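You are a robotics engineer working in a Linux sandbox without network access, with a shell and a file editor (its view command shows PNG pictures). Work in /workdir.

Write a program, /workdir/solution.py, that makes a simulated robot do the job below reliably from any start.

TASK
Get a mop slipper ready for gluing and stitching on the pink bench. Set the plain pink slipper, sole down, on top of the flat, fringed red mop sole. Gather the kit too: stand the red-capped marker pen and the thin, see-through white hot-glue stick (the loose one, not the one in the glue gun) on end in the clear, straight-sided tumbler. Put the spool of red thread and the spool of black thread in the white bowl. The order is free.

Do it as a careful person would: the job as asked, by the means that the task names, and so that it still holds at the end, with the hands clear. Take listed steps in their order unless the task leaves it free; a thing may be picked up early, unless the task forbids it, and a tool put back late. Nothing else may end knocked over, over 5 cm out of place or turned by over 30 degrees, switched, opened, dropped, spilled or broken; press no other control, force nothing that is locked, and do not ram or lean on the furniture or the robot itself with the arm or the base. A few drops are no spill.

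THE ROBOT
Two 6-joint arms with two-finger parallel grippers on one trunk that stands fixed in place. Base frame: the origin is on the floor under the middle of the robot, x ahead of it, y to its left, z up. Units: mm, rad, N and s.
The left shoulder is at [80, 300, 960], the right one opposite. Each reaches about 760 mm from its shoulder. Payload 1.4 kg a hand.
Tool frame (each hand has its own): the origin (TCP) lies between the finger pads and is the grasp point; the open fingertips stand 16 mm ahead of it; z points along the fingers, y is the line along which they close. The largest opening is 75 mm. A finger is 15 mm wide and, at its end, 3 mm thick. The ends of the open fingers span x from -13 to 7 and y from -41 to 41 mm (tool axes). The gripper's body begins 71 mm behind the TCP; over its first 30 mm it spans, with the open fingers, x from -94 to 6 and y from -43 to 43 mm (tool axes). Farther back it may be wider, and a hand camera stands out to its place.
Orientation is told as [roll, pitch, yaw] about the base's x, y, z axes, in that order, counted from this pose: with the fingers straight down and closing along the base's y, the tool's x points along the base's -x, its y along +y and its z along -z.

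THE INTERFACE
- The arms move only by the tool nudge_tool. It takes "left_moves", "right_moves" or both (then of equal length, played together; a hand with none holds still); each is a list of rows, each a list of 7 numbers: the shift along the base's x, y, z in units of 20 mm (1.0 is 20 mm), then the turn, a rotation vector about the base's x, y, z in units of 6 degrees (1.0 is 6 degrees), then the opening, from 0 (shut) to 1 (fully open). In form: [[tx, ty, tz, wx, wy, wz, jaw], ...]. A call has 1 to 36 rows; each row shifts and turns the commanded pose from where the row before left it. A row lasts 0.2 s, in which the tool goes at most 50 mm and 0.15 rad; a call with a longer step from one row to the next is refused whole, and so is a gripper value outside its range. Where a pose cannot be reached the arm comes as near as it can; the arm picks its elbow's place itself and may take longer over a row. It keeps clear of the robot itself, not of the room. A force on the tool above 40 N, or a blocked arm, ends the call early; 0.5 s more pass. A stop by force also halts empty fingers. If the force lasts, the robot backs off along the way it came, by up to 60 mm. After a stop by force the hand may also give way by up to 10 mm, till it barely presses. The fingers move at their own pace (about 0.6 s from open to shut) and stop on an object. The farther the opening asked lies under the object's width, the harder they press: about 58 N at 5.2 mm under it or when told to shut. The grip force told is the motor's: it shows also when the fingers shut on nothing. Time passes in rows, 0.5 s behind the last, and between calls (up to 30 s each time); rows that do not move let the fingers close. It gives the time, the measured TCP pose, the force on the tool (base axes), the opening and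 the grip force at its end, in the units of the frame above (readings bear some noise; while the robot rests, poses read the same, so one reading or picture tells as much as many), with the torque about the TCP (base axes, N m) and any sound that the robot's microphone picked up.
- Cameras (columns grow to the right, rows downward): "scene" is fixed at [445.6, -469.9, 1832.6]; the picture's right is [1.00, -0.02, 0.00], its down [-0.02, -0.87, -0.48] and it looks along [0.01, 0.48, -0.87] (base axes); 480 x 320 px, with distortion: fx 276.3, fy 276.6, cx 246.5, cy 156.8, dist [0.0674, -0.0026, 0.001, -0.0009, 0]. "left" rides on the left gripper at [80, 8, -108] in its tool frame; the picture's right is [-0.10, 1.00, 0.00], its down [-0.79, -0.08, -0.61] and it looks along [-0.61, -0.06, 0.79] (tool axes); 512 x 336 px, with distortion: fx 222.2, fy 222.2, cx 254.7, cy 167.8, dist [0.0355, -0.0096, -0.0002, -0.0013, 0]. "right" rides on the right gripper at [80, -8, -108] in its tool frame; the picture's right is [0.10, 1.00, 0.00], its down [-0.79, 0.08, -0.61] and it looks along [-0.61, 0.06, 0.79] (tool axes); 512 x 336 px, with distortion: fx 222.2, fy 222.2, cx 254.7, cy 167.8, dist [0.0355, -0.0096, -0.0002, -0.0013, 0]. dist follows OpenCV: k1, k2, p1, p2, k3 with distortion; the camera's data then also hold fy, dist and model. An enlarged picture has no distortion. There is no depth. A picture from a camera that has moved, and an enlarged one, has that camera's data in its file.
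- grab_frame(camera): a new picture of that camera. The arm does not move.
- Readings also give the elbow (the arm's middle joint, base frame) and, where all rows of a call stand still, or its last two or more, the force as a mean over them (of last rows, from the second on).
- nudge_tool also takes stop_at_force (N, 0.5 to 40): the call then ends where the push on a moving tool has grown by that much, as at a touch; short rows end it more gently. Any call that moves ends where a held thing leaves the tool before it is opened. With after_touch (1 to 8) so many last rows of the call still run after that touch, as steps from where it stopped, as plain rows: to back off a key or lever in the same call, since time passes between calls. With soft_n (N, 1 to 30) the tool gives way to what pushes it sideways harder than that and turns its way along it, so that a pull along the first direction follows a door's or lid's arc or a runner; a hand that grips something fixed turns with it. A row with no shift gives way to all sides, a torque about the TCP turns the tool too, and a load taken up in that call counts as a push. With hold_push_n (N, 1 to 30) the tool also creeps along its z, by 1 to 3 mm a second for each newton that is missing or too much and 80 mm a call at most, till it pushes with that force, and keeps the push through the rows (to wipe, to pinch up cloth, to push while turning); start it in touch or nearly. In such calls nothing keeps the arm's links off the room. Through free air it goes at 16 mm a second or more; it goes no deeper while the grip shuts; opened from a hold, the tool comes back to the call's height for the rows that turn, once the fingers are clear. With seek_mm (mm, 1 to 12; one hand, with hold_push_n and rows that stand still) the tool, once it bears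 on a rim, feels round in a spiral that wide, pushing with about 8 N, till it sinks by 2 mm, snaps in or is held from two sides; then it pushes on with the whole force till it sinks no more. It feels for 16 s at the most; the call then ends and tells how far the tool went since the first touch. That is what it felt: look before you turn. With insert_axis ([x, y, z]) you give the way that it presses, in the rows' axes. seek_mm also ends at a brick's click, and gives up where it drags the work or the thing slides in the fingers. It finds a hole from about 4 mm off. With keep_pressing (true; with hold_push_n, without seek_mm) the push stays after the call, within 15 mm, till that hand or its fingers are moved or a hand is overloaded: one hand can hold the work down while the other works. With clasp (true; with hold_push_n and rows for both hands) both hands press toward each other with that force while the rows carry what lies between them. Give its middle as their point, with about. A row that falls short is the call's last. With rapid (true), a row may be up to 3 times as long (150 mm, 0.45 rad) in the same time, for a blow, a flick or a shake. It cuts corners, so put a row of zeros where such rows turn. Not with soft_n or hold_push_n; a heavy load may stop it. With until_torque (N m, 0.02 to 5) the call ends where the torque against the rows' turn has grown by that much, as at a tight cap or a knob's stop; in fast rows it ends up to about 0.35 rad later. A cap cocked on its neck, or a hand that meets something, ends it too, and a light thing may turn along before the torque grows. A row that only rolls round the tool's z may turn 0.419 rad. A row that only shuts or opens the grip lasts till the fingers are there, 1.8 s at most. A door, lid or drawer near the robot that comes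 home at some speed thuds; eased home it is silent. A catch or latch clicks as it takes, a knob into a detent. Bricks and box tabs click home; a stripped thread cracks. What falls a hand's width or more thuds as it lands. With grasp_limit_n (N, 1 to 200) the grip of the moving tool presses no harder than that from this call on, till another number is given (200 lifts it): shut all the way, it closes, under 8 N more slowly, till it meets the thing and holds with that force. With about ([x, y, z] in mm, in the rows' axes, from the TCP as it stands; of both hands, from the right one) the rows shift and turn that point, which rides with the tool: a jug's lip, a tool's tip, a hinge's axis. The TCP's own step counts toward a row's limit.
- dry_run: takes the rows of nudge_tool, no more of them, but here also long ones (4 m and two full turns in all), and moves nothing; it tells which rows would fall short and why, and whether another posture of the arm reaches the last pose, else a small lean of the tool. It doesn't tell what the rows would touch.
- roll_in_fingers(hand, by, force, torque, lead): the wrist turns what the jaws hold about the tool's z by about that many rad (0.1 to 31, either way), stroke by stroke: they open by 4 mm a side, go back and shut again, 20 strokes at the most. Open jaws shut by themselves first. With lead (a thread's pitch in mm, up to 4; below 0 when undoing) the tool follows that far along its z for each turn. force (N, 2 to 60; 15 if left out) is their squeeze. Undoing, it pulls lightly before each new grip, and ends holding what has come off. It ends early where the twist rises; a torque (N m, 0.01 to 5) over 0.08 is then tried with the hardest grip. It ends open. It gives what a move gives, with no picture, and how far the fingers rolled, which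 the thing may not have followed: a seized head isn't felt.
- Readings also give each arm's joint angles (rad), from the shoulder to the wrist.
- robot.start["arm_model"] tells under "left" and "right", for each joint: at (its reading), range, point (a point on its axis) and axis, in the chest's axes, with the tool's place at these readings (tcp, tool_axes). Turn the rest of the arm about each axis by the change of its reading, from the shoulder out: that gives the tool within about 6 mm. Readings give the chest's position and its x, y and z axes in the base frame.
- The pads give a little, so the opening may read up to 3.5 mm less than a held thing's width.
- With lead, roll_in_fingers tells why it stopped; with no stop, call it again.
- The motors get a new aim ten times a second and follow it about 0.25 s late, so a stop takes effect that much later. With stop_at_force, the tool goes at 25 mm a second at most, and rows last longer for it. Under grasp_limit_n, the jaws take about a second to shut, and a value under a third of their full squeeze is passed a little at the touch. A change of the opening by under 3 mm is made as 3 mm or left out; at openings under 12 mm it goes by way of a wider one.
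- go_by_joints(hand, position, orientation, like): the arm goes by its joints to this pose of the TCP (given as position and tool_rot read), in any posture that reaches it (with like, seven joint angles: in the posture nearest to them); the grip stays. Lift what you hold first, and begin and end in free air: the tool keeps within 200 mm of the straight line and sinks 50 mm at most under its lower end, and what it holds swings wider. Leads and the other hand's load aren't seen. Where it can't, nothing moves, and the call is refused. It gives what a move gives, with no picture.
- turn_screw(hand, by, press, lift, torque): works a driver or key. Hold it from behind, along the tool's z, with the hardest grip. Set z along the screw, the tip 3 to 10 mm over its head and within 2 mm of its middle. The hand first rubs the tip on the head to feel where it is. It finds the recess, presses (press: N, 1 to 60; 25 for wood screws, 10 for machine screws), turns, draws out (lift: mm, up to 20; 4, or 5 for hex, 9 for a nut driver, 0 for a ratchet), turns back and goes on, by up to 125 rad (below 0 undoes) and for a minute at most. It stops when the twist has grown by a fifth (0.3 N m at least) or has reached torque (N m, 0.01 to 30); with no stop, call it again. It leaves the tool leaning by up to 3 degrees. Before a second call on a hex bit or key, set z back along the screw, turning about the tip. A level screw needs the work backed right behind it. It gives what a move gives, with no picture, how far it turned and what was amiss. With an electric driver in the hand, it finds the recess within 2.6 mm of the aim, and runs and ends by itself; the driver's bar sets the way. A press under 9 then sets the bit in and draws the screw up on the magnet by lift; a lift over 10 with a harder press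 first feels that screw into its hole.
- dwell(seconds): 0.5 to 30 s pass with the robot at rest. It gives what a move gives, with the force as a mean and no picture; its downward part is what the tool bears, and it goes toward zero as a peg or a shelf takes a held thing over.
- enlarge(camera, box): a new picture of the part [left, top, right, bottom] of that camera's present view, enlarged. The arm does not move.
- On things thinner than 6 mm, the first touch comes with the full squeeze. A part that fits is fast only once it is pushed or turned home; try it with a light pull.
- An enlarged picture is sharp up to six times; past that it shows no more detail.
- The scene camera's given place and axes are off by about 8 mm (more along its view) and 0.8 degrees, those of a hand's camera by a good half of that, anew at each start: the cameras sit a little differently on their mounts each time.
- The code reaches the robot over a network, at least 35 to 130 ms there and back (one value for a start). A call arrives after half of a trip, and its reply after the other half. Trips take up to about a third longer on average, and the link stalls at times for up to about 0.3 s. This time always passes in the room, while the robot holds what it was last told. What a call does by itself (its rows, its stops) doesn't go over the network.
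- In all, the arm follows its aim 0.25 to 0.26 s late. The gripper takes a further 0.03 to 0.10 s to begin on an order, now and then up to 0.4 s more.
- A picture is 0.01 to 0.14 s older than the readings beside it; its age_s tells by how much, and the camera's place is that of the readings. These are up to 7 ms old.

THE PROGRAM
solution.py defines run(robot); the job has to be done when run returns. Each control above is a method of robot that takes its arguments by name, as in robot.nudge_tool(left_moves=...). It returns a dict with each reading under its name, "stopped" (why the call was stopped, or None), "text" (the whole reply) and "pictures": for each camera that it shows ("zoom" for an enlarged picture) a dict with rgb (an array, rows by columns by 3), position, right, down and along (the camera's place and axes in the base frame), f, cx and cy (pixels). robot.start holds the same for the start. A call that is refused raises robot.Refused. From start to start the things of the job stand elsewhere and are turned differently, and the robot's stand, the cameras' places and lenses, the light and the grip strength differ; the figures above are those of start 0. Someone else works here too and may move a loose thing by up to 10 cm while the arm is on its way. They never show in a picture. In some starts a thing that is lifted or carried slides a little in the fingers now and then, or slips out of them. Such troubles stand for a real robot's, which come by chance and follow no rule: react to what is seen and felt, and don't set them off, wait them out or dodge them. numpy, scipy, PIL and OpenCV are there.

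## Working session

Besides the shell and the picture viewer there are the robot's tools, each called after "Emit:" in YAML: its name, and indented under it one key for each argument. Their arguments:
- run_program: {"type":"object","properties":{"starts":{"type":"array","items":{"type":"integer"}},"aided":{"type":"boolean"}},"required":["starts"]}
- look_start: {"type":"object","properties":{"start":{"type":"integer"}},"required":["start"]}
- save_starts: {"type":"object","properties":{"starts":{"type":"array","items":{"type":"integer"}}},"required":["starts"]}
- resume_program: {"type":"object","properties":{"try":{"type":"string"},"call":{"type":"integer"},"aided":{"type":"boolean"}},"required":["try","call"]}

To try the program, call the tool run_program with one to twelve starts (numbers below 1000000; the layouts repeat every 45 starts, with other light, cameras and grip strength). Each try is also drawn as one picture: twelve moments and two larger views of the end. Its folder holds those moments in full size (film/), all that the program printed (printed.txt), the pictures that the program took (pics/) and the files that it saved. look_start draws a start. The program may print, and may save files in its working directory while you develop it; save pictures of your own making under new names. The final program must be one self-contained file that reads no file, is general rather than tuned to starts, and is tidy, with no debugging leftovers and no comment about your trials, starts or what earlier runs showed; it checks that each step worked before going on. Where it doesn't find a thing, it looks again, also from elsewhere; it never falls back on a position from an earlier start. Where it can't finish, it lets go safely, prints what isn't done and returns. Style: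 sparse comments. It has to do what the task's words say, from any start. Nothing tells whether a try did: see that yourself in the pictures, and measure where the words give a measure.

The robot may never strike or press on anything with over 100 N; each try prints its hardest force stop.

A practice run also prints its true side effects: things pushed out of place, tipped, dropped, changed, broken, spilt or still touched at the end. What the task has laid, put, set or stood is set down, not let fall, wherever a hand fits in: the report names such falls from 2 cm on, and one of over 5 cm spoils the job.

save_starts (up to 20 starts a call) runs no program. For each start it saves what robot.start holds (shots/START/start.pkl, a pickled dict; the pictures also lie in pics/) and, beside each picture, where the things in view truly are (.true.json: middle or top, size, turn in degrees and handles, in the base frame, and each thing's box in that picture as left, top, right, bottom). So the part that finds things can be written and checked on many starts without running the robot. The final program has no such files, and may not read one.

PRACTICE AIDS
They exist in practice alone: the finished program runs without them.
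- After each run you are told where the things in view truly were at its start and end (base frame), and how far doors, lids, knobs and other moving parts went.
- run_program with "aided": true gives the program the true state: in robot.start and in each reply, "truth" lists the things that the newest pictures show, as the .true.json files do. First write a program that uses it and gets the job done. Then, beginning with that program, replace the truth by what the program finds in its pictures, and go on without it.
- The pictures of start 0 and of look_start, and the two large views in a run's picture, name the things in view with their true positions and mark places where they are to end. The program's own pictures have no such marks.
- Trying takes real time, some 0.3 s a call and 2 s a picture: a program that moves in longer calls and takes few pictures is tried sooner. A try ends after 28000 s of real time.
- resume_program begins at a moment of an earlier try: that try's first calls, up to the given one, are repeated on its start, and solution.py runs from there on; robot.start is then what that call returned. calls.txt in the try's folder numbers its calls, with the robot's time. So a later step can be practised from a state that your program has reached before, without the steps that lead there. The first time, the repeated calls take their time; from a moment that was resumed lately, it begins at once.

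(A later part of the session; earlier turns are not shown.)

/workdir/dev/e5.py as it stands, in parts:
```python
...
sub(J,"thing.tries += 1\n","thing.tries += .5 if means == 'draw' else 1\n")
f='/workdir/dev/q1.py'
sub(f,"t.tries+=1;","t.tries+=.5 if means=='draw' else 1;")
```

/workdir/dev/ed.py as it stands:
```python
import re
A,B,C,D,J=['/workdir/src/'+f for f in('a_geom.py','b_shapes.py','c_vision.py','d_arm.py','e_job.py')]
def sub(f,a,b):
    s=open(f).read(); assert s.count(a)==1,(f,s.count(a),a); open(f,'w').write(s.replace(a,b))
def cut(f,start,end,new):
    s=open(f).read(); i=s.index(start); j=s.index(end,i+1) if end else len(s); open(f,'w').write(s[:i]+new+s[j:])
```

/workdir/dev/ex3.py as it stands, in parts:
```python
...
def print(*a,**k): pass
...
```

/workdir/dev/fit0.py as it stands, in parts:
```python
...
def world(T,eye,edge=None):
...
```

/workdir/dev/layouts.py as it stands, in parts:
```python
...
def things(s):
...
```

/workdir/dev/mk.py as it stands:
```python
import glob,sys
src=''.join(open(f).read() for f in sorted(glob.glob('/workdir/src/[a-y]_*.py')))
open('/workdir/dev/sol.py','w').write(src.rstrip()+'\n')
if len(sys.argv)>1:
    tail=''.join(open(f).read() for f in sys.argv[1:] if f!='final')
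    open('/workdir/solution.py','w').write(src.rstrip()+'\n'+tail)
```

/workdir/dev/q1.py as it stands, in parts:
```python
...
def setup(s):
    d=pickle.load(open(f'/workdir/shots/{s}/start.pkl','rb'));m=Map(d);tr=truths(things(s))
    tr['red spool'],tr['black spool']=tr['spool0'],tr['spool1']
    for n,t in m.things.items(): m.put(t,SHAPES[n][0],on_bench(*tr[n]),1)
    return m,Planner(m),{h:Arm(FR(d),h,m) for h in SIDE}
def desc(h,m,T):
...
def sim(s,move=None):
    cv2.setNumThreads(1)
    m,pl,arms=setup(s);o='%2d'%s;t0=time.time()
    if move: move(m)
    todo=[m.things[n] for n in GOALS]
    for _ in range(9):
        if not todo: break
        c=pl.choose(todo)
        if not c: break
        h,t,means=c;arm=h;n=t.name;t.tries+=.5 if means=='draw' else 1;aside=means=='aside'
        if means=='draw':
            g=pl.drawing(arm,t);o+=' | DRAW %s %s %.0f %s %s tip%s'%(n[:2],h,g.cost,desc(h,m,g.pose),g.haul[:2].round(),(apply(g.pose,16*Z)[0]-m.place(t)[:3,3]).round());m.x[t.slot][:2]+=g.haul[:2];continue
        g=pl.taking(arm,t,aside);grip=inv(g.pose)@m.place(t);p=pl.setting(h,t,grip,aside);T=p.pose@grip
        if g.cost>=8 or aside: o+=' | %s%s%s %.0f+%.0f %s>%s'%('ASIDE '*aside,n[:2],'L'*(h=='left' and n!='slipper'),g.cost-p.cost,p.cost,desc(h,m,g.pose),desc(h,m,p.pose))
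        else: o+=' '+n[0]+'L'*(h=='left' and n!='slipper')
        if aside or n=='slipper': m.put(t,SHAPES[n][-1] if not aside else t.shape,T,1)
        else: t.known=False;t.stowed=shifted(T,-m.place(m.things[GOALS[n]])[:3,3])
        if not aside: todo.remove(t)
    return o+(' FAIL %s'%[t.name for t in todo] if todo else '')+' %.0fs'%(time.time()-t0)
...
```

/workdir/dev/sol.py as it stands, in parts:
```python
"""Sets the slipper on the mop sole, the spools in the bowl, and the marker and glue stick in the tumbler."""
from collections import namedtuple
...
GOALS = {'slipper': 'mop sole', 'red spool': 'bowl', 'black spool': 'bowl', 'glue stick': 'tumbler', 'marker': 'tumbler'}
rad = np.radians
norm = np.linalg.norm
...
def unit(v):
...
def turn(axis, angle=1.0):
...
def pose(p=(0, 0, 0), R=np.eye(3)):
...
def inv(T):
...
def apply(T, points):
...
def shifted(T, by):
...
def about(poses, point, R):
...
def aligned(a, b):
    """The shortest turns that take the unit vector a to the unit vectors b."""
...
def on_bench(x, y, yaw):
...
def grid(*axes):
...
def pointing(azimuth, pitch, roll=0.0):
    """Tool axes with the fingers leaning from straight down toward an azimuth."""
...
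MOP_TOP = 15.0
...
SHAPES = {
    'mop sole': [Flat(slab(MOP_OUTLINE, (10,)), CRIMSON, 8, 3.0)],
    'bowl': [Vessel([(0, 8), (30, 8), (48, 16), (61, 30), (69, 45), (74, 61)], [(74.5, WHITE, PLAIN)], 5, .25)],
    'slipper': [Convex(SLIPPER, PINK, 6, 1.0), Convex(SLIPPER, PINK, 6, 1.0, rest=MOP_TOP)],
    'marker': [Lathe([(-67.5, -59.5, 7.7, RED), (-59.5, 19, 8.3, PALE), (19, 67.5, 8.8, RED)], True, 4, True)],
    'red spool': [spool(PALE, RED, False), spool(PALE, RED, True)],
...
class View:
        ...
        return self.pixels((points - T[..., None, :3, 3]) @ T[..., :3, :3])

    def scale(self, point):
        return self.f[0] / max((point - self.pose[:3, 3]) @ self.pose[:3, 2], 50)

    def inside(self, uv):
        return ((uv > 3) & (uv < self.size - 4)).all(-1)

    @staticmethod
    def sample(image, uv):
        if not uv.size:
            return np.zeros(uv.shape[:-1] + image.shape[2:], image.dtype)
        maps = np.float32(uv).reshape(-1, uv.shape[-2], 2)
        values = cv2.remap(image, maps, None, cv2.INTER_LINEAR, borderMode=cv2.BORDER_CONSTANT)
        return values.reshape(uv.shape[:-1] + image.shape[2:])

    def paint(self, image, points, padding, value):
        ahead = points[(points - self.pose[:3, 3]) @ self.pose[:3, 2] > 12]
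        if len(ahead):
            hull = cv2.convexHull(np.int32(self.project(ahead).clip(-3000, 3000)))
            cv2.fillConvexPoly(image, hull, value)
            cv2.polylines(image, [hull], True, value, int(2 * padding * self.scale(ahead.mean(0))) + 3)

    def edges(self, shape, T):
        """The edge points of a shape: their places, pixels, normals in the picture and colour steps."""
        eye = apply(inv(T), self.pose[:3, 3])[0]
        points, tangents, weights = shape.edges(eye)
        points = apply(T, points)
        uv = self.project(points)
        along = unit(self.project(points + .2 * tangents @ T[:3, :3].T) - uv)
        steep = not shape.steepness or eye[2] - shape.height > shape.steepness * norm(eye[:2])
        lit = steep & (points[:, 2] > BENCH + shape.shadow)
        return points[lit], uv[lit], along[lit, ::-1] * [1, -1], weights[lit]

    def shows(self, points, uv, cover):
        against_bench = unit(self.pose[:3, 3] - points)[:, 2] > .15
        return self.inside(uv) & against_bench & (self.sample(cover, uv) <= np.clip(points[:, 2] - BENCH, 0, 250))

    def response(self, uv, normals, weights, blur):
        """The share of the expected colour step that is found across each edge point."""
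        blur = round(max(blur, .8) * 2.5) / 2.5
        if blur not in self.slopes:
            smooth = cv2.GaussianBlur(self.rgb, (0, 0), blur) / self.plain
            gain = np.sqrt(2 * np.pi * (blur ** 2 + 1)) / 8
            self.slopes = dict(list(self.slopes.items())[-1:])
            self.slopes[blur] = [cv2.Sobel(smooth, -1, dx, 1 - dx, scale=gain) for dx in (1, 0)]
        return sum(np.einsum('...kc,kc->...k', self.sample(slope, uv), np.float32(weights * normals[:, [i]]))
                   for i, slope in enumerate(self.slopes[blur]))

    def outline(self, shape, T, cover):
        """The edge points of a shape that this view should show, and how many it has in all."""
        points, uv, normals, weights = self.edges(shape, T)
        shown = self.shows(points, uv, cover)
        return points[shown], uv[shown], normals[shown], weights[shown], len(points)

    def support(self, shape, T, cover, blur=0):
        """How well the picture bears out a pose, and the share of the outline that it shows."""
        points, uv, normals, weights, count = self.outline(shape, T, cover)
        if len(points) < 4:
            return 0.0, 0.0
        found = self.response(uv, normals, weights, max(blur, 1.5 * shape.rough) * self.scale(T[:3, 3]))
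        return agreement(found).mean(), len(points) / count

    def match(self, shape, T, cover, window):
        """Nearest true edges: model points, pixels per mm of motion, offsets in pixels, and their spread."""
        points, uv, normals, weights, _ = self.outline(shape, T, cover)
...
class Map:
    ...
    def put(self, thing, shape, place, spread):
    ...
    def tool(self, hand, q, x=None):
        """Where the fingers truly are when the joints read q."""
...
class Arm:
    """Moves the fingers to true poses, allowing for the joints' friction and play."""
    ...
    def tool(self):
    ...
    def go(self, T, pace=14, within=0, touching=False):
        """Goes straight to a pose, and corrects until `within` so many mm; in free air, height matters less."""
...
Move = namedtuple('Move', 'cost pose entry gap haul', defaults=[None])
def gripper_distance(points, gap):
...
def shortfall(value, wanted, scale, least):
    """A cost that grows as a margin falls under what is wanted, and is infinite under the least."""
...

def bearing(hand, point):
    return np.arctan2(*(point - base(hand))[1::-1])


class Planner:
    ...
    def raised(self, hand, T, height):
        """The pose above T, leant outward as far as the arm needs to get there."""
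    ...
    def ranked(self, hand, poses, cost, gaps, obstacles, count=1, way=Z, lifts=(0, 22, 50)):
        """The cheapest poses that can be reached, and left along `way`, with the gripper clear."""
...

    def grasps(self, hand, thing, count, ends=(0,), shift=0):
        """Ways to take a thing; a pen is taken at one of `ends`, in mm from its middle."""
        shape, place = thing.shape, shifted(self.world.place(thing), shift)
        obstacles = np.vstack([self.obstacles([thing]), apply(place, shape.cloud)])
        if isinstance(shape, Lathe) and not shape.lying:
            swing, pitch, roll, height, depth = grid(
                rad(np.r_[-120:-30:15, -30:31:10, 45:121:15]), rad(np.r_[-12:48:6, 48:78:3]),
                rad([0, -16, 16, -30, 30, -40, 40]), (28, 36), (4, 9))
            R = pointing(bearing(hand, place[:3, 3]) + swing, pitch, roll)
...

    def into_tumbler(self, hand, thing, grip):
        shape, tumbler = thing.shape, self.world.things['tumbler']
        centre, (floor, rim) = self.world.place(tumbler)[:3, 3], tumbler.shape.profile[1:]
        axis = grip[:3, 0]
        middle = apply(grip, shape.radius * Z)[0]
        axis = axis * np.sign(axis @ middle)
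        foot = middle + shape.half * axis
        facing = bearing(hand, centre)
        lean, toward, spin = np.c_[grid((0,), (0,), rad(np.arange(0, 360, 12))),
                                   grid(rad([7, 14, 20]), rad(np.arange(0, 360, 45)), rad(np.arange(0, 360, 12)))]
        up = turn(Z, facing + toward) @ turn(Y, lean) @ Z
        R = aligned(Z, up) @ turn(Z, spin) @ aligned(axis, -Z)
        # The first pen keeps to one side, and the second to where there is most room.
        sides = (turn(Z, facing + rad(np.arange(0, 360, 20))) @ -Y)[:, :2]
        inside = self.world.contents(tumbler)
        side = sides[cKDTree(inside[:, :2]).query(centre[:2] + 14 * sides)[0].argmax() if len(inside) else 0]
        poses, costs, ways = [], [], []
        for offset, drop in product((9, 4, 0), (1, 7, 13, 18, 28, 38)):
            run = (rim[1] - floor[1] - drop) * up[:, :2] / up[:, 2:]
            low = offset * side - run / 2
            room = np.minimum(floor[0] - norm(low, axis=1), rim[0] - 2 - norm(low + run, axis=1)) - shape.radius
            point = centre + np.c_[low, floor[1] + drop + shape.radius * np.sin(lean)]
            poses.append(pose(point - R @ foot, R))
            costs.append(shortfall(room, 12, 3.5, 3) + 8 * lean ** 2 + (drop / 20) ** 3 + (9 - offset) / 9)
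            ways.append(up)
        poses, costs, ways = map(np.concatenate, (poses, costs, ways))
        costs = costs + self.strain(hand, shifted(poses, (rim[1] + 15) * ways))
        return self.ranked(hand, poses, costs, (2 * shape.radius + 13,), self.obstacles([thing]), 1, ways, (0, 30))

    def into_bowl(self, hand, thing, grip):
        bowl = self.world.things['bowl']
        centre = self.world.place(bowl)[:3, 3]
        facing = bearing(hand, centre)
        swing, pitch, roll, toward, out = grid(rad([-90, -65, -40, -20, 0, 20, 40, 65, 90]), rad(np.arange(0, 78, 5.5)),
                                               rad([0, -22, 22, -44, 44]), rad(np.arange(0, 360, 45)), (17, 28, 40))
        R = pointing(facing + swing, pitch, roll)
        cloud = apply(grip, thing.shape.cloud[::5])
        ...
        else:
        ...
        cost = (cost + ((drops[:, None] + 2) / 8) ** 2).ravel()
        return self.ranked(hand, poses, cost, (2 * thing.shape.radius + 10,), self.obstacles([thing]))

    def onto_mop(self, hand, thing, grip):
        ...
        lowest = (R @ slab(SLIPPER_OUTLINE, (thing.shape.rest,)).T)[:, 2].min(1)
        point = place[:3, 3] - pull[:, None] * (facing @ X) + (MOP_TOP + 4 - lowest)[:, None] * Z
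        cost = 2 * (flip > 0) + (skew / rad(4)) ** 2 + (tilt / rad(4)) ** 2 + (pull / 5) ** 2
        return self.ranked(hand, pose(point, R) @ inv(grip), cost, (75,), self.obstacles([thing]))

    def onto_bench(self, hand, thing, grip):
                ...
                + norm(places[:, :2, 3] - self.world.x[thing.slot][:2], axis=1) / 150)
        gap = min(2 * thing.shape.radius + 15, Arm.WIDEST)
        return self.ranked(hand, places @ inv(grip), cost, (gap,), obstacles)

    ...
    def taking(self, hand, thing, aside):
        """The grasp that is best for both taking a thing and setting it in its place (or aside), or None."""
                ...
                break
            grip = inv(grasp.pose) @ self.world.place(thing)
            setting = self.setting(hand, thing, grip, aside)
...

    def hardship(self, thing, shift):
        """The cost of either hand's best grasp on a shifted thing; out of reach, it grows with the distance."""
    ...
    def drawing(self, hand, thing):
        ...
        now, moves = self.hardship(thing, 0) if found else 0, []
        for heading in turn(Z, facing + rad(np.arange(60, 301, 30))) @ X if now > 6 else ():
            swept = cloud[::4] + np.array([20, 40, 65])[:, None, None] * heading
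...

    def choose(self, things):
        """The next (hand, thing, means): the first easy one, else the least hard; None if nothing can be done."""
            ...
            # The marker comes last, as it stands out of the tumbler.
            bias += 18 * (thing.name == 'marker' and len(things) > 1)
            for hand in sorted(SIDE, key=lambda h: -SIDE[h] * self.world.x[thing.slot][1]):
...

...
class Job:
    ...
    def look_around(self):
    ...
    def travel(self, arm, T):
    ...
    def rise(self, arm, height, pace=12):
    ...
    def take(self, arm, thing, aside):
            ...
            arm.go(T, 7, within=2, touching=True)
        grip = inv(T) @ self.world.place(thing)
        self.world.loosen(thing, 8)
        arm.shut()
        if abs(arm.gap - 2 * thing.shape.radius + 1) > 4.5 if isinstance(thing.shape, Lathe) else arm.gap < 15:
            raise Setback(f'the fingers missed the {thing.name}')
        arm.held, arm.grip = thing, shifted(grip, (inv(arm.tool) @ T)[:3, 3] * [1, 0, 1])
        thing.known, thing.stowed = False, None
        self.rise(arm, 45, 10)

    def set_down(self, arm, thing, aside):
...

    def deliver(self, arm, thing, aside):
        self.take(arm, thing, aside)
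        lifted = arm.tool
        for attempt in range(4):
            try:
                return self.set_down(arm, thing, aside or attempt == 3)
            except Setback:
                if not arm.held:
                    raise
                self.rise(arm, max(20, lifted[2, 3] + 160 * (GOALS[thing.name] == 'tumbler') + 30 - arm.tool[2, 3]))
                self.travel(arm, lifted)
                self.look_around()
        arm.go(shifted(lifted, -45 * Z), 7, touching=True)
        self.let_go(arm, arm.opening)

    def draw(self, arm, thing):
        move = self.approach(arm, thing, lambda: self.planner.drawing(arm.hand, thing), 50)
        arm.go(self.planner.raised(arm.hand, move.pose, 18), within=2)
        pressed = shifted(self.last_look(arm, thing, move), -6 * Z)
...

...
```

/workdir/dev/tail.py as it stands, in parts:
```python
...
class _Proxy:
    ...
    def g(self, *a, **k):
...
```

```bash
cd /workdir/dev; cp -r ../src ../src_bak3; cat > e6.py <<'E'
from ed import *
sub(D,"(MOP_TOP + 4 - lowest)","(MOP_TOP + 7 - lowest)")
cut(D,"    def grasps(","    def into_tumbler(",'''    @staticmethod
    def spool_grasps(hand, shape, place):
        """Across the thread, or from end to end."""
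        swing, pitch, roll, height, depth = grid(
            rad(np.r_[-120:-30:15, -30:31:10, 45:121:15]), rad(np.r_[-12:48:6, 48:78:3]),
            rad([0, -16, 16, -30, 30, -40, 40, -60, 60, -90, 90]), (14, 18) if shape.lying else (28, 36), (4, 9))
        R = pointing(bearing(hand, place[:3, 3]) + swing, pitch, roll)
        poses = pose(place[:3, 3] + height[:, None] * Z - depth[:, None] * R[:, :, 2], R)
        tilt = np.arcsin(np.abs(R[:, 2, 1]))
        cost = (.5 * swing ** 2 + (pitch - .35) ** 2 + .6 * roll ** 2 + shortfall(-tilt, 0, .25, -.68)
                + (height - height.min()) / 27 + ((depth - 4) / 3.5) ** 2
                + shortfall(height + (16 - depth) * R[:, 2, 2] - 34 * np.sin(tilt), 10 - 3 * shape.lying, 3, 4))
        if shape.lying:
            along = np.arcsin(np.minimum(np.abs(R[:, :, 1] @ place[:3, 0]), 1))
            cost = cost + shortfall(-np.minimum(along, np.pi / 2 - along), 0, .14, -.4)
        return poses[cost < np.inf], cost[cost < np.inf], (64 + 6 * shape.lying, 48)

    @staticmethod
    def cross_grasps(shape, place, ends):
        """Across a long thing, with the hand leaning along it."""
        if isinstance(shape, Convex):
            # The slipper has upright sides only at the back of its vamp.
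            middle, tips, gaps = shape.rest + 40, shape.rest + 33, (Arm.WIDEST,)
            ends, tilts, skews = (-14, -3), (0, -6, 6), (0, -8, 8)
        else:
            middle, tips, gaps = shape.radius, max(0, .45 * (shape.radius - 4)), 2 * shape.radius + np.array([28, 15])
            tilts, skews = np.array([0, -.5, .5, -1, 1]) * min(1.7 * shape.radius, 14), (0,)
        flip, pitch, tilt, skew, end = grid((0, np.pi), rad(np.arange(-36, 62, 4)), rad(tilts), rad(skews), ends)
        R = turn(X, tilt) @ pointing(flip + skew, pitch)
        anchor = np.c_[7 * np.clip(pitch / rad(30), -1, 1), 0 * pitch, 16 + 0 * pitch]
        height = tips + 7 * np.abs(np.sin(pitch)) - anchor[:, 0] * np.sin(pitch) + 8 * np.abs(tilt)
        point = np.c_[end, (middle - height) * np.tan(tilt), height]
        poses = pose(point - (R @ anchor[..., None])[..., 0], R)
        cost = 1.5 * pitch ** 2 + 1.5 * (tilt / np.max(rad(tilts))) ** 2 + 200 * skew ** 2
        if isinstance(shape, Convex):
            own = gripper_distance(apply(inv(poses), shape.cloud), 400).min(1)
            cost = cost + shortfall(own, 8, 4, -3) + (end - ends[0]) / 3
        return place @ poses, cost, gaps

    def grasps(self, hand, thing, count, ends=(0,), shift=0):
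        """Ways to take a thing; a pen is taken at one of `ends`, in mm from its middle."""
        shape, place = thing.shape, shifted(self.world.place(thing), shift)
        obstacles = self.obstacles([thing])
        if isinstance(shape, Lathe):
            obstacles = np.vstack([obstacles, apply(place, shape.cloud)])
        spool = GOALS[thing.name] == 'bowl'
        ways = self.spool_grasps(hand, shape, place) if spool else self.cross_grasps(shape, place, ends)
        return self.ranked(hand, *ways, obstacles, count)

''')
sub(D,'''def bearing(hand, point):''','''def seated(shape, grip):
    """The grip once the pads have squared a round thing up, and the thing's width between them."""
    if not isinstance(shape, Lathe):
        return grip, Arm.WIDEST
    _, _, axis, middle = (grip @ shape.frame)[:3].T
    endwise = abs(axis[1]) > .7
    squared = about(grip, middle, aligned(axis, unit(axis * (Y if endwise else X + Z))))
    return shifted(squared, -middle[1] * Y), 2 * (shape.half if endwise else shape.radius)


def bearing(hand, point):''')
sub(D,"return self.ranked(hand, poses, cost, (2 * thing.shape.radius + 10,), self.obstacles([thing]))",
      "return self.ranked(hand, poses, cost, (seated(thing.shape, grip)[1] + 10,), self.obstacles([thing]))")
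sub(D,"gap = min(2 * thing.shape.radius + 15, Arm.WIDEST)","gap = min(seated(thing.shape, grip)[1] + 15, Arm.WIDEST)")
sub(D,"cost, (75,), self.obstacles([thing]))","cost, (Arm.WIDEST,), self.obstacles([thing]))")
sub(D,"grip = inv(grasp.pose) @ self.world.place(thing)","grip, _ = seated(thing.shape, inv(grasp.pose) @ self.world.place(thing))")
sub(J,"grip = inv(T) @ self.world.place(thing)\n","grip, width = seated(thing.shape, inv(T) @ self.world.place(thing))\n")
sub(J,"abs(arm.gap - 2 * thing.shape.radius + 1)","abs(arm.gap - width + 1)")
sub(J,"""        thing.known, thing.stowed = False, None
        self.rise(arm, 45, 10)
""","""        thing.known, thing.stowed = False, None
""")
cut(J,"    def deliver(","    def draw(",'''    def deliver(self, arm, thing, aside):
        self.take(arm, thing, aside)
        taken, lifted = arm.tool, self.planner.raised(arm.hand, arm.tool, 45)
        for attempt in range(4):
            try:
                if norm(arm.tool[:3, 3] - taken[:3, 3]) < 30:
                    arm.go(lifted, 10)
                else:
                    self.rise(arm, max(20, lifted[2, 3] + 160 * (GOALS[thing.name] == 'tumbler') + 30 - arm.tool[2, 3]))
                    self.travel(arm, lifted)
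                    self.look_around()
                return self.set_down(arm, thing, aside or attempt == 3)
            except Setback:
                if not arm.held:
                    raise
        self.travel(arm, lifted)

''')
cut(D,"        for heading in turn(Z, facing + rad(np.arange(60, 301, 30)))","    def choose(",'''        outward = turn(Z, facing) @ X
        for heading, length in product(turn(Z, rad(np.arange(60, 301, 30))) @ outward, (50, 80)) if now > 6 else ():
            swept = cloud[::4] + np.linspace(20, length + 15, 4)[:, None, None] * heading
            room = cKDTree(obstacles[:, :2]).query(swept[..., :2])[0].min() if len(obstacles) else np.inf
            # What is drawn falls behind the fingers.
            then = self.hardship(thing, .8 * length * heading) if room > 5 else np.inf
            if then < now - 4:
                cost = (np.array([m.cost for m in found]) + then + length / 25 + shortfall(room, 25, 10, 0)
                        + shortfall(-heading @ outward, .8, .4, -1))
                ends = shifted(np.array([m.pose for m in found]), length * heading)
                moves += [Move(m.cost, shifted(m.pose, -length * heading), Z, 0, length * heading)
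                          for m in self.ranked(hand, ends, cost, (0,), obstacles, 1, -heading, (0, length / 2))]
        return min(moves, key=lambda m: m.cost, default=None)

''')
sub('/workdir/dev/q1.py',"grip=inv(g.pose)@m.place(t);","grip=seated(t.shape,inv(g.pose)@m.place(t))[0];")
sub('/workdir/dev/q1.py',"m.x[t.slot][:2]+=g.haul[:2]","m.x[t.slot][:2]+=.8*g.haul[:2]")
E
python3 e6.py; python3 mk.py; python3 q1.py 4 5 7 9 12 16 18 34 39 41
```

```text
 4 s b g m | DRAW re right 26 p63r5 [-35.  36.] tip[ 8.  2. 40.] | re 11+2 p57r0>p54r0 20s
 5 s b | gl 2+8 p31r19>p102r10 | re 9+3 p59r-2>p54r0 m 7s
 7 s rL b g m 6s
 9 s bL g | re 6+5 p59r15>p54r0 m 9s
12 s b g | re 8+2 p59r-29>p49r0 m 16s
16 s b g m | DRAW re right 9 p69r52 [-25. -76.] tip[ 8.  2. 40.] r 18s
18 s b g m | DRAW re right 43 p72r91 [-48. -64.] tip[-4. -2. 40.] | re 8+2 p63r-40>p49r0 15s
34 s r b g m 6s
39 s b g m | DRAW re left 19 p69r99 [-8. 80.] tip[ 4. -2. 40.] | reL 9+3 p63r34>p54r65 19s
41 s b g | re 11+3 p59r-19>p54r0 m 13s
```

```bash
cd /workdir/dev; python3 - <<'E'
from ed import *
sub(D,"bias += 18 * (thing.name == 'marker'","bias += 30 * (thing.name == 'marker'")
E
python3 mk.py; cat > q5.py <<'E'
from q1 import *
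m,pl,arms=setup(16);t=m.things['red spool']
for n in ('marker','glue stick','black spool'): m.things[n].known=False
m.put(m.things['slipper'],SHAPES['slipper'][1],m.place(m.things['mop sole']),1)
t0=time.time()
for xy in ((702,-220),(692,-200),(740,-300),(770,-300),(790,-300)):
    o=[]
    for k,yaws in ((0,[0]),(1,range(0,180,30))):
        for yaw in yaws:
            m.put(t,SHAPES['red spool'][k],on_bench(*xy,rad(yaw)),1)
            g=pl.taking('right',t,False)
            o.append('%.0f %s w%.0f'%(g.cost,desc('right',m,g.pose),seated(t.shape,inv(g.pose)@m.place(t))[1]) if g else '-')
    print(xy,' | '.join(o))
print(time.time()-t0)
E
python3 q5.py
```

```text
(702, -220) 2 p57r-36 w28 | - | 9 p51r-9 w28 | 12 p51r-39 w28 | - | 19 p54r-23 w43 | 22 p54r-23 w43
(692, -200) 15 p63r-83 w28 | - | - | - | - | - | -
(740, -300) 1 p51r0 w28 | 5 p48r0 w28 | 7 p51r-30 w28 | 9 p51r15 w43 | 8 p48r0 w43 | 9 p51r-15 w43 | 8 p51r30 w28
(770, -300) 2 p57r0 w28 | 13 p54r15 w28 | 14 p54r-22 w28 | 18 p54r22 w43 | 17 p54r0 w43 | 18 p54r-22 w43 | 14 p54r22 w28
(790, -300) 8 p63r34 w28 | - | - | - | - | - | -
15.887810945510864
```

```bash
cd /workdir/dev; python3 mk.py tail.py; cd ..; python3 -c "import solution"
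```

```text
(no output)
```

Emit:
run_program:
  starts: [151,196,241,198,174,176,139,144,219,221]
  aided: true

```text
start 151: the program ran to its end; ended at 387 s after 207 calls; force stops 0; side effects: none; picture: runs/025_start151/film.png
truly, at the start (base frame, mm): thread spool middle [713.0, -162.0, 821.0], turned -32.0 degrees; white bowl middle [535.0, 50.0, 831.0], turned 74.0 degrees; thread spool middle [675.0, -52.0, 821.0], turned -13.0 degrees; glue stick middle [480.0, -151.0, 803.0], turned 72.0 degrees; tumbler middle [633.0, -165.0, 855.0], turned 89.0 degrees; marker pen middle [594.0, -356.0, 809.0], turned -165.0 degrees; right-foot plain slipper middle [600.0, 211.0, 834.0], turned 0.0 degrees; mop sole middle [537.0, 448.0, 808.0], turned -89.0 degrees; craft drawer middle [670.0, 300.0, 673.0], slid to 0.0 (shut 0.0, open 340.0); mending drawer middle [670.0, -233.0, 673.0], slid to 0.0 (shut 0.0, open 340.0)
truly, at the end (base frame, mm): thread spool middle [528.0, 29.0, 828.0], turned -44.0 degrees; white bowl middle [535.0, 50.0, 831.0], turned 74.0 degrees; thread spool middle [550.0, 61.0, 828.0], turned 12.0 degrees; tumbler middle [633.0, -165.0, 855.0], turned 89.0 degrees; marker pen middle [620.0, -175.0, 876.0], turned -155.0 degrees; right-foot plain slipper middle [534.0, 450.0, 850.0], turned 90.0 degrees; mop sole middle [537.0, 448.0, 808.0], turned -89.0 degrees
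truly, parts that move: craft drawer slides from 0 (shut) to 340 (open) mm: 0 at the start, 0 to 0 on the way, 0 at the end; mending drawer slides from 0 (shut) to 340 (open) mm: 0 at the start, 0 to 0 on the way, 0 at the end; glue gun trigger slides from 0 (shut) to 14 (open) mm: -0 at the start, -0 to -0 on the way, -0 at the end; loaded glue stick slides from 0 (shut) to 80 (open) mm: 0 at the start, 0 to 0 on the way, 0 at the end; glue gun switch slides from 0 (shut) to 12 (open) mm: 0 at the start, 0 to 0 on the way, 0 at the end

start 196: the program ran to its end; ended at 515 s after 250 calls; force stops 0; side effects: none; picture: runs/025_start196/film.png
truly, at the start (base frame, mm): thread spool middle [713.0, -162.0, 821.0], turned -32.0 degrees; white bowl middle [535.0, 50.0, 831.0], turned 74.0 degrees; thread spool middle [675.0, -52.0, 821.0], turned -13.0 degrees; glue stick middle [480.0, -151.0, 803.0], turned 72.0 degrees; tumbler middle [633.0, -165.0, 855.0], turned 89.0 degrees; marker pen middle [594.0, -356.0, 809.0], turned -165.0 degrees; right-foot plain slipper middle [600.0, 211.0, 834.0], turned 0.0 degrees; mop sole middle [537.0, 448.0, 808.0], turned -89.0 degrees; craft drawer middle [670.0, 300.0, 673.0], slid to 0.0 (shut 0.0, open 340.0); mending drawer middle [670.0, -233.0, 673.0], slid to 0.0 (shut 0.0, open 340.0)
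truly, at the end (base frame, mm): thread spool middle [525.0, 52.0, 821.0], turned -175.0 degrees; white bowl middle [535.0, 50.0, 831.0], turned 74.0 degrees; thread spool middle [547.0, 59.0, 828.0], turned 12.0 degrees; glue stick middle [620.0, -166.0, 856.0], turned 148.0 degrees; tumbler middle [633.0, -165.0, 855.0], turned 89.0 degrees; marker pen middle [623.0, -154.0, 876.0], turned 161.0 degrees; right-foot plain slipper middle [535.0, 443.0, 850.0], turned 88.0 degrees; mop sole middle [537.0, 448.0, 808.0], turned -89.0 degrees
truly, parts that move: craft drawer slides from 0 (shut) to 340 (open) mm: 0 at the start, 0 to 0 on the way, 0 at the end; mending drawer slides from 0 (shut) to 340 (open) mm: 0 at the start, 0 to 0 on the way, 0 at the end; glue gun trigger slides from 0 (shut) to 14 (open) mm: -0 at the start, -0 to -0 on the way, -0 at the end; glue gun switch slides from 0 (shut) to 12 (open) mm: 0 at the start, 0 to 0 on the way, 0 at the end; loaded glue stick slides from 0 (shut) to 80 (open) mm: 0 at the start, 0 to 0 on the way, 0 at the end

start 241: the program ran to its end; ended at 814 s after 460 calls; force stops 0; side effects: none; picture: runs/025_start241/film.png
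truly, at the start (base frame, mm): thread spool middle [713.0, -162.0, 821.0], turned -32.0 degrees; white bowl middle [535.0, 50.0, 831.0], turned 74.0 degrees; thread spool middle [675.0, -52.0, 821.0], turned -13.0 degrees; glue stick middle [480.0, -151.0, 803.0], turned 72.0 degrees; tumbler middle [633.0, -165.0, 855.0], turned 89.0 degrees; marker pen middle [594.0, -356.0, 809.0], turned -165.0 degrees; right-foot plain slipper middle [600.0, 211.0, 834.0], turned 0.0 degrees; mop sole middle [537.0, 448.0, 808.0], turned -89.0 degrees; craft drawer middle [670.0, 300.0, 673.0], slid to 0.0 (shut 0.0, open 340.0); mending drawer middle [670.0, -233.0, 673.0], slid to 0.0 (shut 0.0, open 340.0)
truly, at the end (base frame, mm): thread spool middle [672.0, -238.0, 814.0], turned -50.0 degrees; white bowl middle [535.0, 50.0, 831.0], turned 74.0 degrees; thread spool middle [547.0, 60.0, 828.0], turned 12.0 degrees; tumbler middle [633.0, -165.0, 855.0], turned 89.0 degrees; marker pen middle [618.0, -162.0, 876.0], turned 132.0 degrees; right-foot plain slipper middle [535.0, 449.0, 850.0], turned 89.0 degrees; mop sole middle [537.0, 448.0, 808.0], turned -89.0 degrees
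truly, parts that move: craft drawer slides from 0 (shut) to 340 (open) mm: 0 at the start, 0 to 0 on the way, 0 at the end; mending drawer slides from 0 (shut) to 340 (open) mm: 0 at the start, 0 to 0 on the way, 0 at the end; glue gun trigger slides from 0 (shut) to 14 (open) mm: -0 at the start, -0 to -0 on the way, -0 at the end; glue gun switch slides from 0 (shut) to 12 (open) mm: 0 at the start, 0 to 0 on the way, 0 at the end; loaded glue stick slides from 0 (shut) to 80 (open) mm: 0 at the start, 0 to 0 on the way, 0 at the end
Not done: the red spool is not in its place (bowl).
Not done: the marker is not in its place (tumbler).

start 198: the program ran to its end; ended at 417 s after 215 calls; force stops 0; side effects: none; picture: runs/025_start198/film.png
truly, at the start (base frame, mm): thread spool middle [780.0, 11.0, 821.0], turned 148.0 degrees; white bowl middle [590.0, 30.0, 831.0], turned 0.0 degrees; thread spool middle [636.0, -86.0, 821.0], turned 143.0 degrees; glue stick middle [535.0, -114.0, 803.0], turned -46.0 degrees; tumbler middle [777.0, -182.0, 855.0], turned -163.0 degrees; marker pen middle [527.0, -275.0, 809.0], turned 68.0 degrees; right-foot plain slipper middle [650.0, 211.0, 834.0], turned 0.0 degrees; mop sole middle [701.0, 420.0, 808.0], turned 20.0 degrees; craft drawer middle [720.0, 300.0, 673.0], slid to 0.0 (shut 0.0, open 340.0); mending drawer middle [720.0, -233.0, 673.0], slid to 0.0 (shut 0.0, open 340.0)
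truly, at the end (base frame, mm): thread spool middle [568.0, 32.0, 828.0], turned 62.0 degrees; white bowl middle [591.0, 30.0, 831.0], turned -2.0 degrees; thread spool middle [606.0, 38.0, 828.0], turned 131.0 degrees; tumbler middle [777.0, -182.0, 855.0], turned -163.0 degrees; marker pen middle [771.0, -185.0, 876.0], turned -5.0 degrees; right-foot plain slipper middle [699.0, 421.0, 850.0], turned 20.0 degrees; mop sole middle [701.0, 420.0, 808.0], turned 20.0 degrees
truly, parts that move: craft drawer slides from 0 (shut) to 340 (open) mm: 0 at the start, 0 to 0 on the way, 0 at the end; mending drawer slides from 0 (shut) to 340 (open) mm: 0 at the start, 0 to 0 on the way, 0 at the end; glue gun trigger slides from 0 (shut) to 14 (open) mm: -0 at the start, -0 to -0 on the way, -0 at the end; loaded glue stick slides from 0 (shut) to 80 (open) mm: 0 at the start, 0 to 0 on the way, 0 at the end

start 174: the program ran to its end; ended at 495 s after 269 calls; force stops 1, the hardest at 40 N; side effects: none; picture: runs/025_start174/film.png
truly, at the start (base frame, mm): thread spool middle [764.0, -13.0, 821.0], turned -22.0 degrees; white bowl middle [521.0, 82.0, 831.0], turned 87.0 degrees; thread spool middle [542.0, -188.0, 821.0], turned 112.0 degrees; glue stick middle [466.0, -164.0, 803.0], turned 77.0 degrees; tumbler middle [674.0, -95.0, 855.0], turned -120.0 degrees; marker pen middle [523.0, -300.0, 809.0], turned 57.0 degrees; right-foot plain slipper middle [600.0, 261.0, 834.0], turned 0.0 degrees; mop sole middle [583.0, 486.0, 808.0], turned 2.0 degrees; craft drawer middle [670.0, 350.0, 673.0], slid to 0.0 (shut 0.0, open 340.0); mending drawer middle [670.0, -183.0, 673.0], slid to 0.0 (shut 0.0, open 340.0)
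truly, at the end (base frame, mm): thread spool middle [516.0, 69.0, 821.0], turned 174.0 degrees; white bowl middle [521.0, 82.0, 831.0], turned 87.0 degrees; thread spool middle [527.0, 104.0, 828.0], turned 140.0 degrees; tumbler middle [674.0, -95.0, 855.0], turned -120.0 degrees; marker pen middle [666.0, -95.0, 876.0], turned -8.0 degrees; right-foot plain slipper middle [580.0, 483.0, 850.0], turned -1.0 degrees; mop sole middle [583.0, 486.0, 808.0], turned 2.0 degrees
truly, parts that move: craft drawer slides from 0 (shut) to 340 (open) mm: 0 at the start, 0 to 0 on the way, 0 at the end; mending drawer slides from 0 (shut) to 340 (open) mm: 0 at the start, 0 to 0 on the way, 0 at the end; glue gun trigger slides from 0 (shut) to 14 (open) mm: -0 at the start, -0 to -0 on the way, -0 at the end; loaded glue stick slides from 0 (shut) to 80 (open) mm: 0 at the start, 0 to 0 on the way, 0 at the end; glue gun switch slides from 0 (shut) to 12 (open) mm: 0 at the start, 0 to 0 on the way, 0 at the end

start 176: the program ran to its end; ended at 482 s after 265 calls; force stops 0; side effects: none; picture: runs/025_start176/film.png
truly, at the start (base frame, mm): thread spool middle [707.0, -217.0, 821.0], turned -164.0 degrees; white bowl middle [598.0, -18.0, 831.0], turned -21.0 degrees; thread spool middle [511.0, -237.0, 821.0], turned -44.0 degrees; glue stick middle [463.0, -215.0, 803.0], turned -80.0 degrees; tumbler middle [600.0, -207.0, 855.0], turned 22.0 degrees; marker pen middle [502.0, -357.0, 809.0], turned 86.0 degrees; right-foot plain slipper middle [582.0, 149.0, 834.0], turned 1.0 degrees; mop sole middle [630.0, 391.0, 808.0], turned 0.0 degrees; mending drawer middle [670.0, -283.0, 673.0], slid to 0.0 (shut 0.0, open 340.0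); craft drawer middle [670.0, 250.0, 673.0], slid to 0.0 (shut 0.0, open 340.0)
truly, at the end (base frame, mm): thread spool middle [579.0, -30.0, 824.0], turned -63.0 degrees; white bowl middle [598.0, -18.0, 831.0], turned -21.0 degrees; thread spool middle [617.0, -10.0, 828.0], turned -25.0 degrees; tumbler middle [600.0, -207.0, 855.0], turned 22.0 degrees; marker pen middle [593.0, -196.0, 877.0], turned -12.0 degrees; right-foot plain slipper middle [630.0, 389.0, 850.0], turned 0.0 degrees; mop sole middle [633.0, 391.0, 808.0], turned 0.0 degrees
truly, parts that move: mending drawer slides from 0 (shut) to 340 (open) mm: 0 at the start, 0 to 0 on the way, 0 at the end; craft drawer slides from 0 (shut) to 340 (open) mm: 0 at the start, 0 to 0 on the way, 0 at the end; glue gun trigger slides from 0 (shut) to 14 (open) mm: -0 at the start, -0 to -0 on the way, -0 at the end; loaded glue stick slides from 0 (shut) to 80 (open) mm: 0 at the start, 0 to 0 on the way, 0 at the end; glue gun switch slides from 0 (shut) to 12 (open) mm: 0 at the start, 0 to 0 on the way, 0 at the end

start 139: the program ran to its end; ended at 599 s after 325 calls; force stops 0; side effects: none; picture: runs/025_start139/film.png
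truly, at the start (base frame, mm): thread spool middle [767.0, -121.0, 821.0], turned 149.0 degrees; white bowl middle [630.0, 0.0, 831.0], turned 166.0 degrees; thread spool middle [560.0, -135.0, 821.0], turned -133.0 degrees; glue stick middle [504.0, -206.0, 803.0], turned 180.0 degrees; tumbler middle [638.0, -196.0, 855.0], turned 169.0 degrees; marker pen middle [645.0, -320.0, 809.0], turned 0.0 degrees; right-foot plain slipper middle [600.0, 161.0, 834.0], turned 0.0 degrees; mop sole middle [637.0, 417.0, 808.0], turned -170.0 degrees; mending drawer middle [670.0, -283.0, 673.0], slid to 0.0 (shut 0.0, open 340.0); craft drawer middle [670.0, 250.0, 673.0], slid to 0.0 (shut 0.0, open 340.0)
truly, at the end (base frame, mm): thread spool middle [622.0, -21.0, 828.0], turned -171.0 degrees; white bowl middle [630.0, 0.0, 831.0], turned 166.0 degrees; thread spool middle [648.0, -3.0, 828.0], turned -112.0 degrees; tumbler middle [638.0, -196.0, 855.0], turned 169.0 degrees; marker pen middle [628.0, -185.0, 876.0], turned -22.0 degrees; right-foot plain slipper middle [634.0, 417.0, 850.0], turned 9.0 degrees; mop sole middle [637.0, 417.0, 808.0], turned -170.0 degrees
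truly, parts that move: mending drawer slides from 0 (shut) to 340 (open) mm: 0 at the start, 0 to 0 on the way, 0 at the end; craft drawer slides from 0 (shut) to 340 (open) mm: 0 at the start, 0 to 0 on the way, 0 at the end; glue gun trigger slides from 0 (shut) to 14 (open) mm: -0 at the start, -0 to -0 on the way, -0 at the end; glue gun switch slides from 0 (shut) to 12 (open) mm: 0 at the start, 0 to 0 on the way, 0 at the end; loaded glue stick slides from 0 (shut) to 80 (open) mm: 0 at the start, 0 to 0 on the way, 0 at the end
Not done: the marker is not in its place (tumbler).

start 144: the program ran to its end; ended at 329 s after 184 calls; force stops 0; side effects: none; picture: runs/025_start144/film.png
truly, at the start (base frame, mm): thread spool middle [756.0, -96.0, 821.0], turned 135.0 degrees; white bowl middle [710.0, 33.0, 831.0], turned -159.0 degrees; thread spool middle [534.0, -147.0, 821.0], turned -25.0 degrees; glue stick middle [538.0, -43.0, 803.0], turned -68.0 degrees; tumbler middle [774.0, -225.0, 855.0], turned 124.0 degrees; marker pen middle [553.0, -372.0, 809.0], turned 63.0 degrees; right-foot plain slipper middle [733.0, 231.0, 834.0], turned 178.0 degrees; mop sole middle [742.0, 443.0, 808.0], turned -162.0 degrees; craft drawer middle [720.0, 300.0, 673.0], slid to 0.0 (shut 0.0, open 340.0); mending drawer middle [720.0, -233.0, 673.0], slid to 0.0 (shut 0.0, open 340.0)
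truly, at the end (base frame, mm): thread spool middle [701.0, 26.0, 828.0], turned -117.0 degrees; white bowl middle [710.0, 33.0, 831.0], turned -159.0 degrees; thread spool middle [733.0, 29.0, 828.0], turned -5.0 degrees; glue stick middle [788.0, -223.0, 856.0], turned 34.0 degrees; tumbler middle [774.0, -225.0, 855.0], turned 124.0 degrees; marker pen middle [767.0, -220.0, 877.0], turned -21.0 degrees; right-foot plain slipper middle [741.0, 441.0, 850.0], turned -160.0 degrees; mop sole middle [742.0, 443.0, 808.0], turned -162.0 degrees
truly, parts that move: craft drawer slides from 0 (shut) to 340 (open) mm: 0 at the start, 0 to 0 on the way, 0 at the end; mending drawer slides from 0 (shut) to 340 (open) mm: 0 at the start, 0 to 0 on the way, 0 at the end; glue gun trigger slides from 0 (shut) to 14 (open) mm: -0 at the start, -0 to -0 on the way, -0 at the end; glue gun switch slides from 0 (shut) to 12 (open) mm: 0 at the start, 0 to 0 on the way, 0 at the end; loaded glue stick slides from 0 (shut) to 80 (open) mm: 0 at the start, 0 to 0 on the way, 0 at the end

start 219: the program ran to its end; ended at 409 s after 216 calls; force stops 0; side effects: none; picture: runs/025_start219/film.png
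truly, at the start (base frame, mm): thread spool middle [764.0, -13.0, 821.0], turned -22.0 degrees; white bowl middle [521.0, 82.0, 831.0], turned 87.0 degrees; thread spool middle [542.0, -188.0, 821.0], turned 112.0 degrees; glue stick middle [466.0, -164.0, 803.0], turned 77.0 degrees; tumbler middle [674.0, -95.0, 855.0], turned -120.0 degrees; marker pen middle [523.0, -300.0, 809.0], turned 57.0 degrees; right-foot plain slipper middle [600.0, 261.0, 834.0], turned 0.0 degrees; mop sole middle [583.0, 486.0, 808.0], turned 2.0 degrees; craft drawer middle [670.0, 350.0, 673.0], slid to 0.0 (shut 0.0, open 340.0); mending drawer middle [670.0, -183.0, 673.0], slid to 0.0 (shut 0.0, open 340.0)
truly, at the end (base frame, mm): thread spool middle [506.0, 67.0, 828.0], turned 35.0 degrees; white bowl middle [521.0, 82.0, 831.0], turned 87.0 degrees; thread spool middle [538.0, 96.0, 828.0], turned 139.0 degrees; tumbler middle [674.0, -95.0, 855.0], turned -120.0 degrees; marker pen middle [668.0, -96.0, 877.0], turned 45.0 degrees; right-foot plain slipper middle [581.0, 483.0, 850.0], turned 1.0 degrees; mop sole middle [583.0, 486.0, 808.0], turned 2.0 degrees
truly, parts that move: craft drawer slides from 0 (shut) to 340 (open) mm: 0 at the start, 0 to 0 on the way, 0 at the end; mending drawer slides from 0 (shut) to 340 (open) mm: 0 at the start, 0 to 0 on the way, 0 at the end; glue gun trigger slides from 0 (shut) to 14 (open) mm: -0 at the start, -0 to -0 on the way, -0 at the end; loaded glue stick slides from 0 (shut) to 80 (open) mm: 0 at the start, 0 to 0 on the way, 0 at the end; glue gun switch slides from 0 (shut) to 12 (open) mm: 0 at the start, 0 to 0 on the way, 0 at the end

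start 221: the program ran to its end; ended at 324 s after 183 calls; force stops 0; side effects: none; picture: runs/025_start221/film.png
truly, at the start (base frame, mm): thread spool middle [707.0, -217.0, 821.0], turned -164.0 degrees; white bowl middle [598.0, -18.0, 831.0], turned -21.0 degrees; thread spool middle [511.0, -237.0, 821.0], turned -44.0 degrees; glue stick middle [463.0, -215.0, 803.0], turned -80.0 degrees; tumbler middle [600.0, -207.0, 855.0], turned 22.0 degrees; marker pen middle [502.0, -357.0, 809.0], turned 86.0 degrees; right-foot plain slipper middle [582.0, 149.0, 834.0], turned 1.0 degrees; mop sole middle [630.0, 391.0, 808.0], turned 0.0 degrees; mending drawer middle [670.0, -283.0, 673.0], slid to 0.0 (shut 0.0, open 340.0); craft drawer middle [670.0, 250.0, 673.0], slid to 0.0 (shut 0.0, open 340.0)
truly, at the end (base frame, mm): thread spool middle [583.0, -38.0, 831.0], turned -178.0 degrees; white bowl middle [598.0, -18.0, 831.0], turned -21.0 degrees; thread spool middle [618.0, -10.0, 828.0], turned -25.0 degrees; tumbler middle [600.0, -207.0, 855.0], turned 22.0 degrees; marker pen middle [591.0, -208.0, 876.0], turned -10.0 degrees; right-foot plain slipper middle [630.0, 391.0, 850.0], turned -1.0 degrees; mop sole middle [632.0, 390.0, 808.0], turned 0.0 degrees
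truly, parts that move: mending drawer slides from 0 (shut) to 340 (open) mm: 0 at the start, 0 to 0 on the way, 0 at the end; craft drawer slides from 0 (shut) to 340 (open) mm: 0 at the start, 0 to 0 on the way, 0 at the end; glue gun trigger slides from 0 (shut) to 14 (open) mm: -0 at the start, -0 to -0 on the way, -0 at the end
```

```bash
cd /workdir && ls && wc -l src/*.py && cd dev && python3 s.py 025
```

```text
dev
pics
runs
shots
solution.py
src
src_bak1
src_bak2
src_bak3
start0
  152 src/a_geom.py
  185 src/b_shapes.py
  483 src/c_vision.py
  429 src/d_arm.py
  363 src/e_job.py
 1612 total
025_start139   OK  | sl  3/ 179/0 sp 22/ 0 sp 18/ 0 ma 15/105/8 gl? | t598 cpu 172  ['no way to reach the red spool', 'the marker is not where it was', 'the fingers missed the marker', 'the fingers missed the marker', 'the fingers missed the marker', 'the fingers missed the marker', 'the fingers missed the marker'] Not done: the marker is not in its place (tumbler).
025_start144   OK  | sl  2/   2/0 sp 11/ 0 sp 23/ 0 ma  9/90/9 gl 14/80/8 | t325 cpu 132   
025_start151   OK  | sl  4/ 179/0 sp 22/ 0 sp 19/ 0 ma 16/93/8 gl? | t383 cpu 101   
025_start174   OK  | sl  4/  -3/0 sp 14/90 sp 23/ 0 ma  8/90/9 gl? | t493 cpu 105  ['stopped in row 1 (left hand): the force '] 
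025_start176   OK  | sl  4/   0/0 sp 22/80 sp 21/ 0 ma 13/90/9 gl? | t479 cpu 126  ['stopped in row 1 (right hand): the held '] 
025_start196   OK  | sl  5/ 177/0 sp 10/90 sp 15/ 0 ma 15/104/8 gl 13/111/8 | t513 cpu 150   
025_start198   OK  | sl  2/   0/0 sp 23/180 sp 17/ 0 ma  7/90/9 gl? | t414 cpu 105   
025_start219   OK  | sl  4/  -1/0 sp 21/ 0 sp 22/ 0 ma  6/91/9 gl? | t407 cpu 101   
025_start221   OK  | sl  2/  -1/0 sp 25/15 sp 22/ 0 ma  9/90/9 gl? | t321 cpu 98   
025_start241   BAD spool | sl  2/ 178/0 sp 319/90 sp 16/ 0 ma 15/105/8 gl? | t812 cpu 165  ['the fingers missed the red spool', 'the fingers missed the red spool', 'the fingers missed the red spool', 'the fingers missed the red spool', 'the fingers missed the red spool', 'the marker is not where it was', 'the fingers missed the marker', 'the fingers missed the marker', 'the fingers missed the marker', 'the fingers missed the marker', 'the fingers missed the marker', 'the fingers missed the marker'] Not done: the red spool is not in its place (bowl).; Not done: the marker is not in its pl
```

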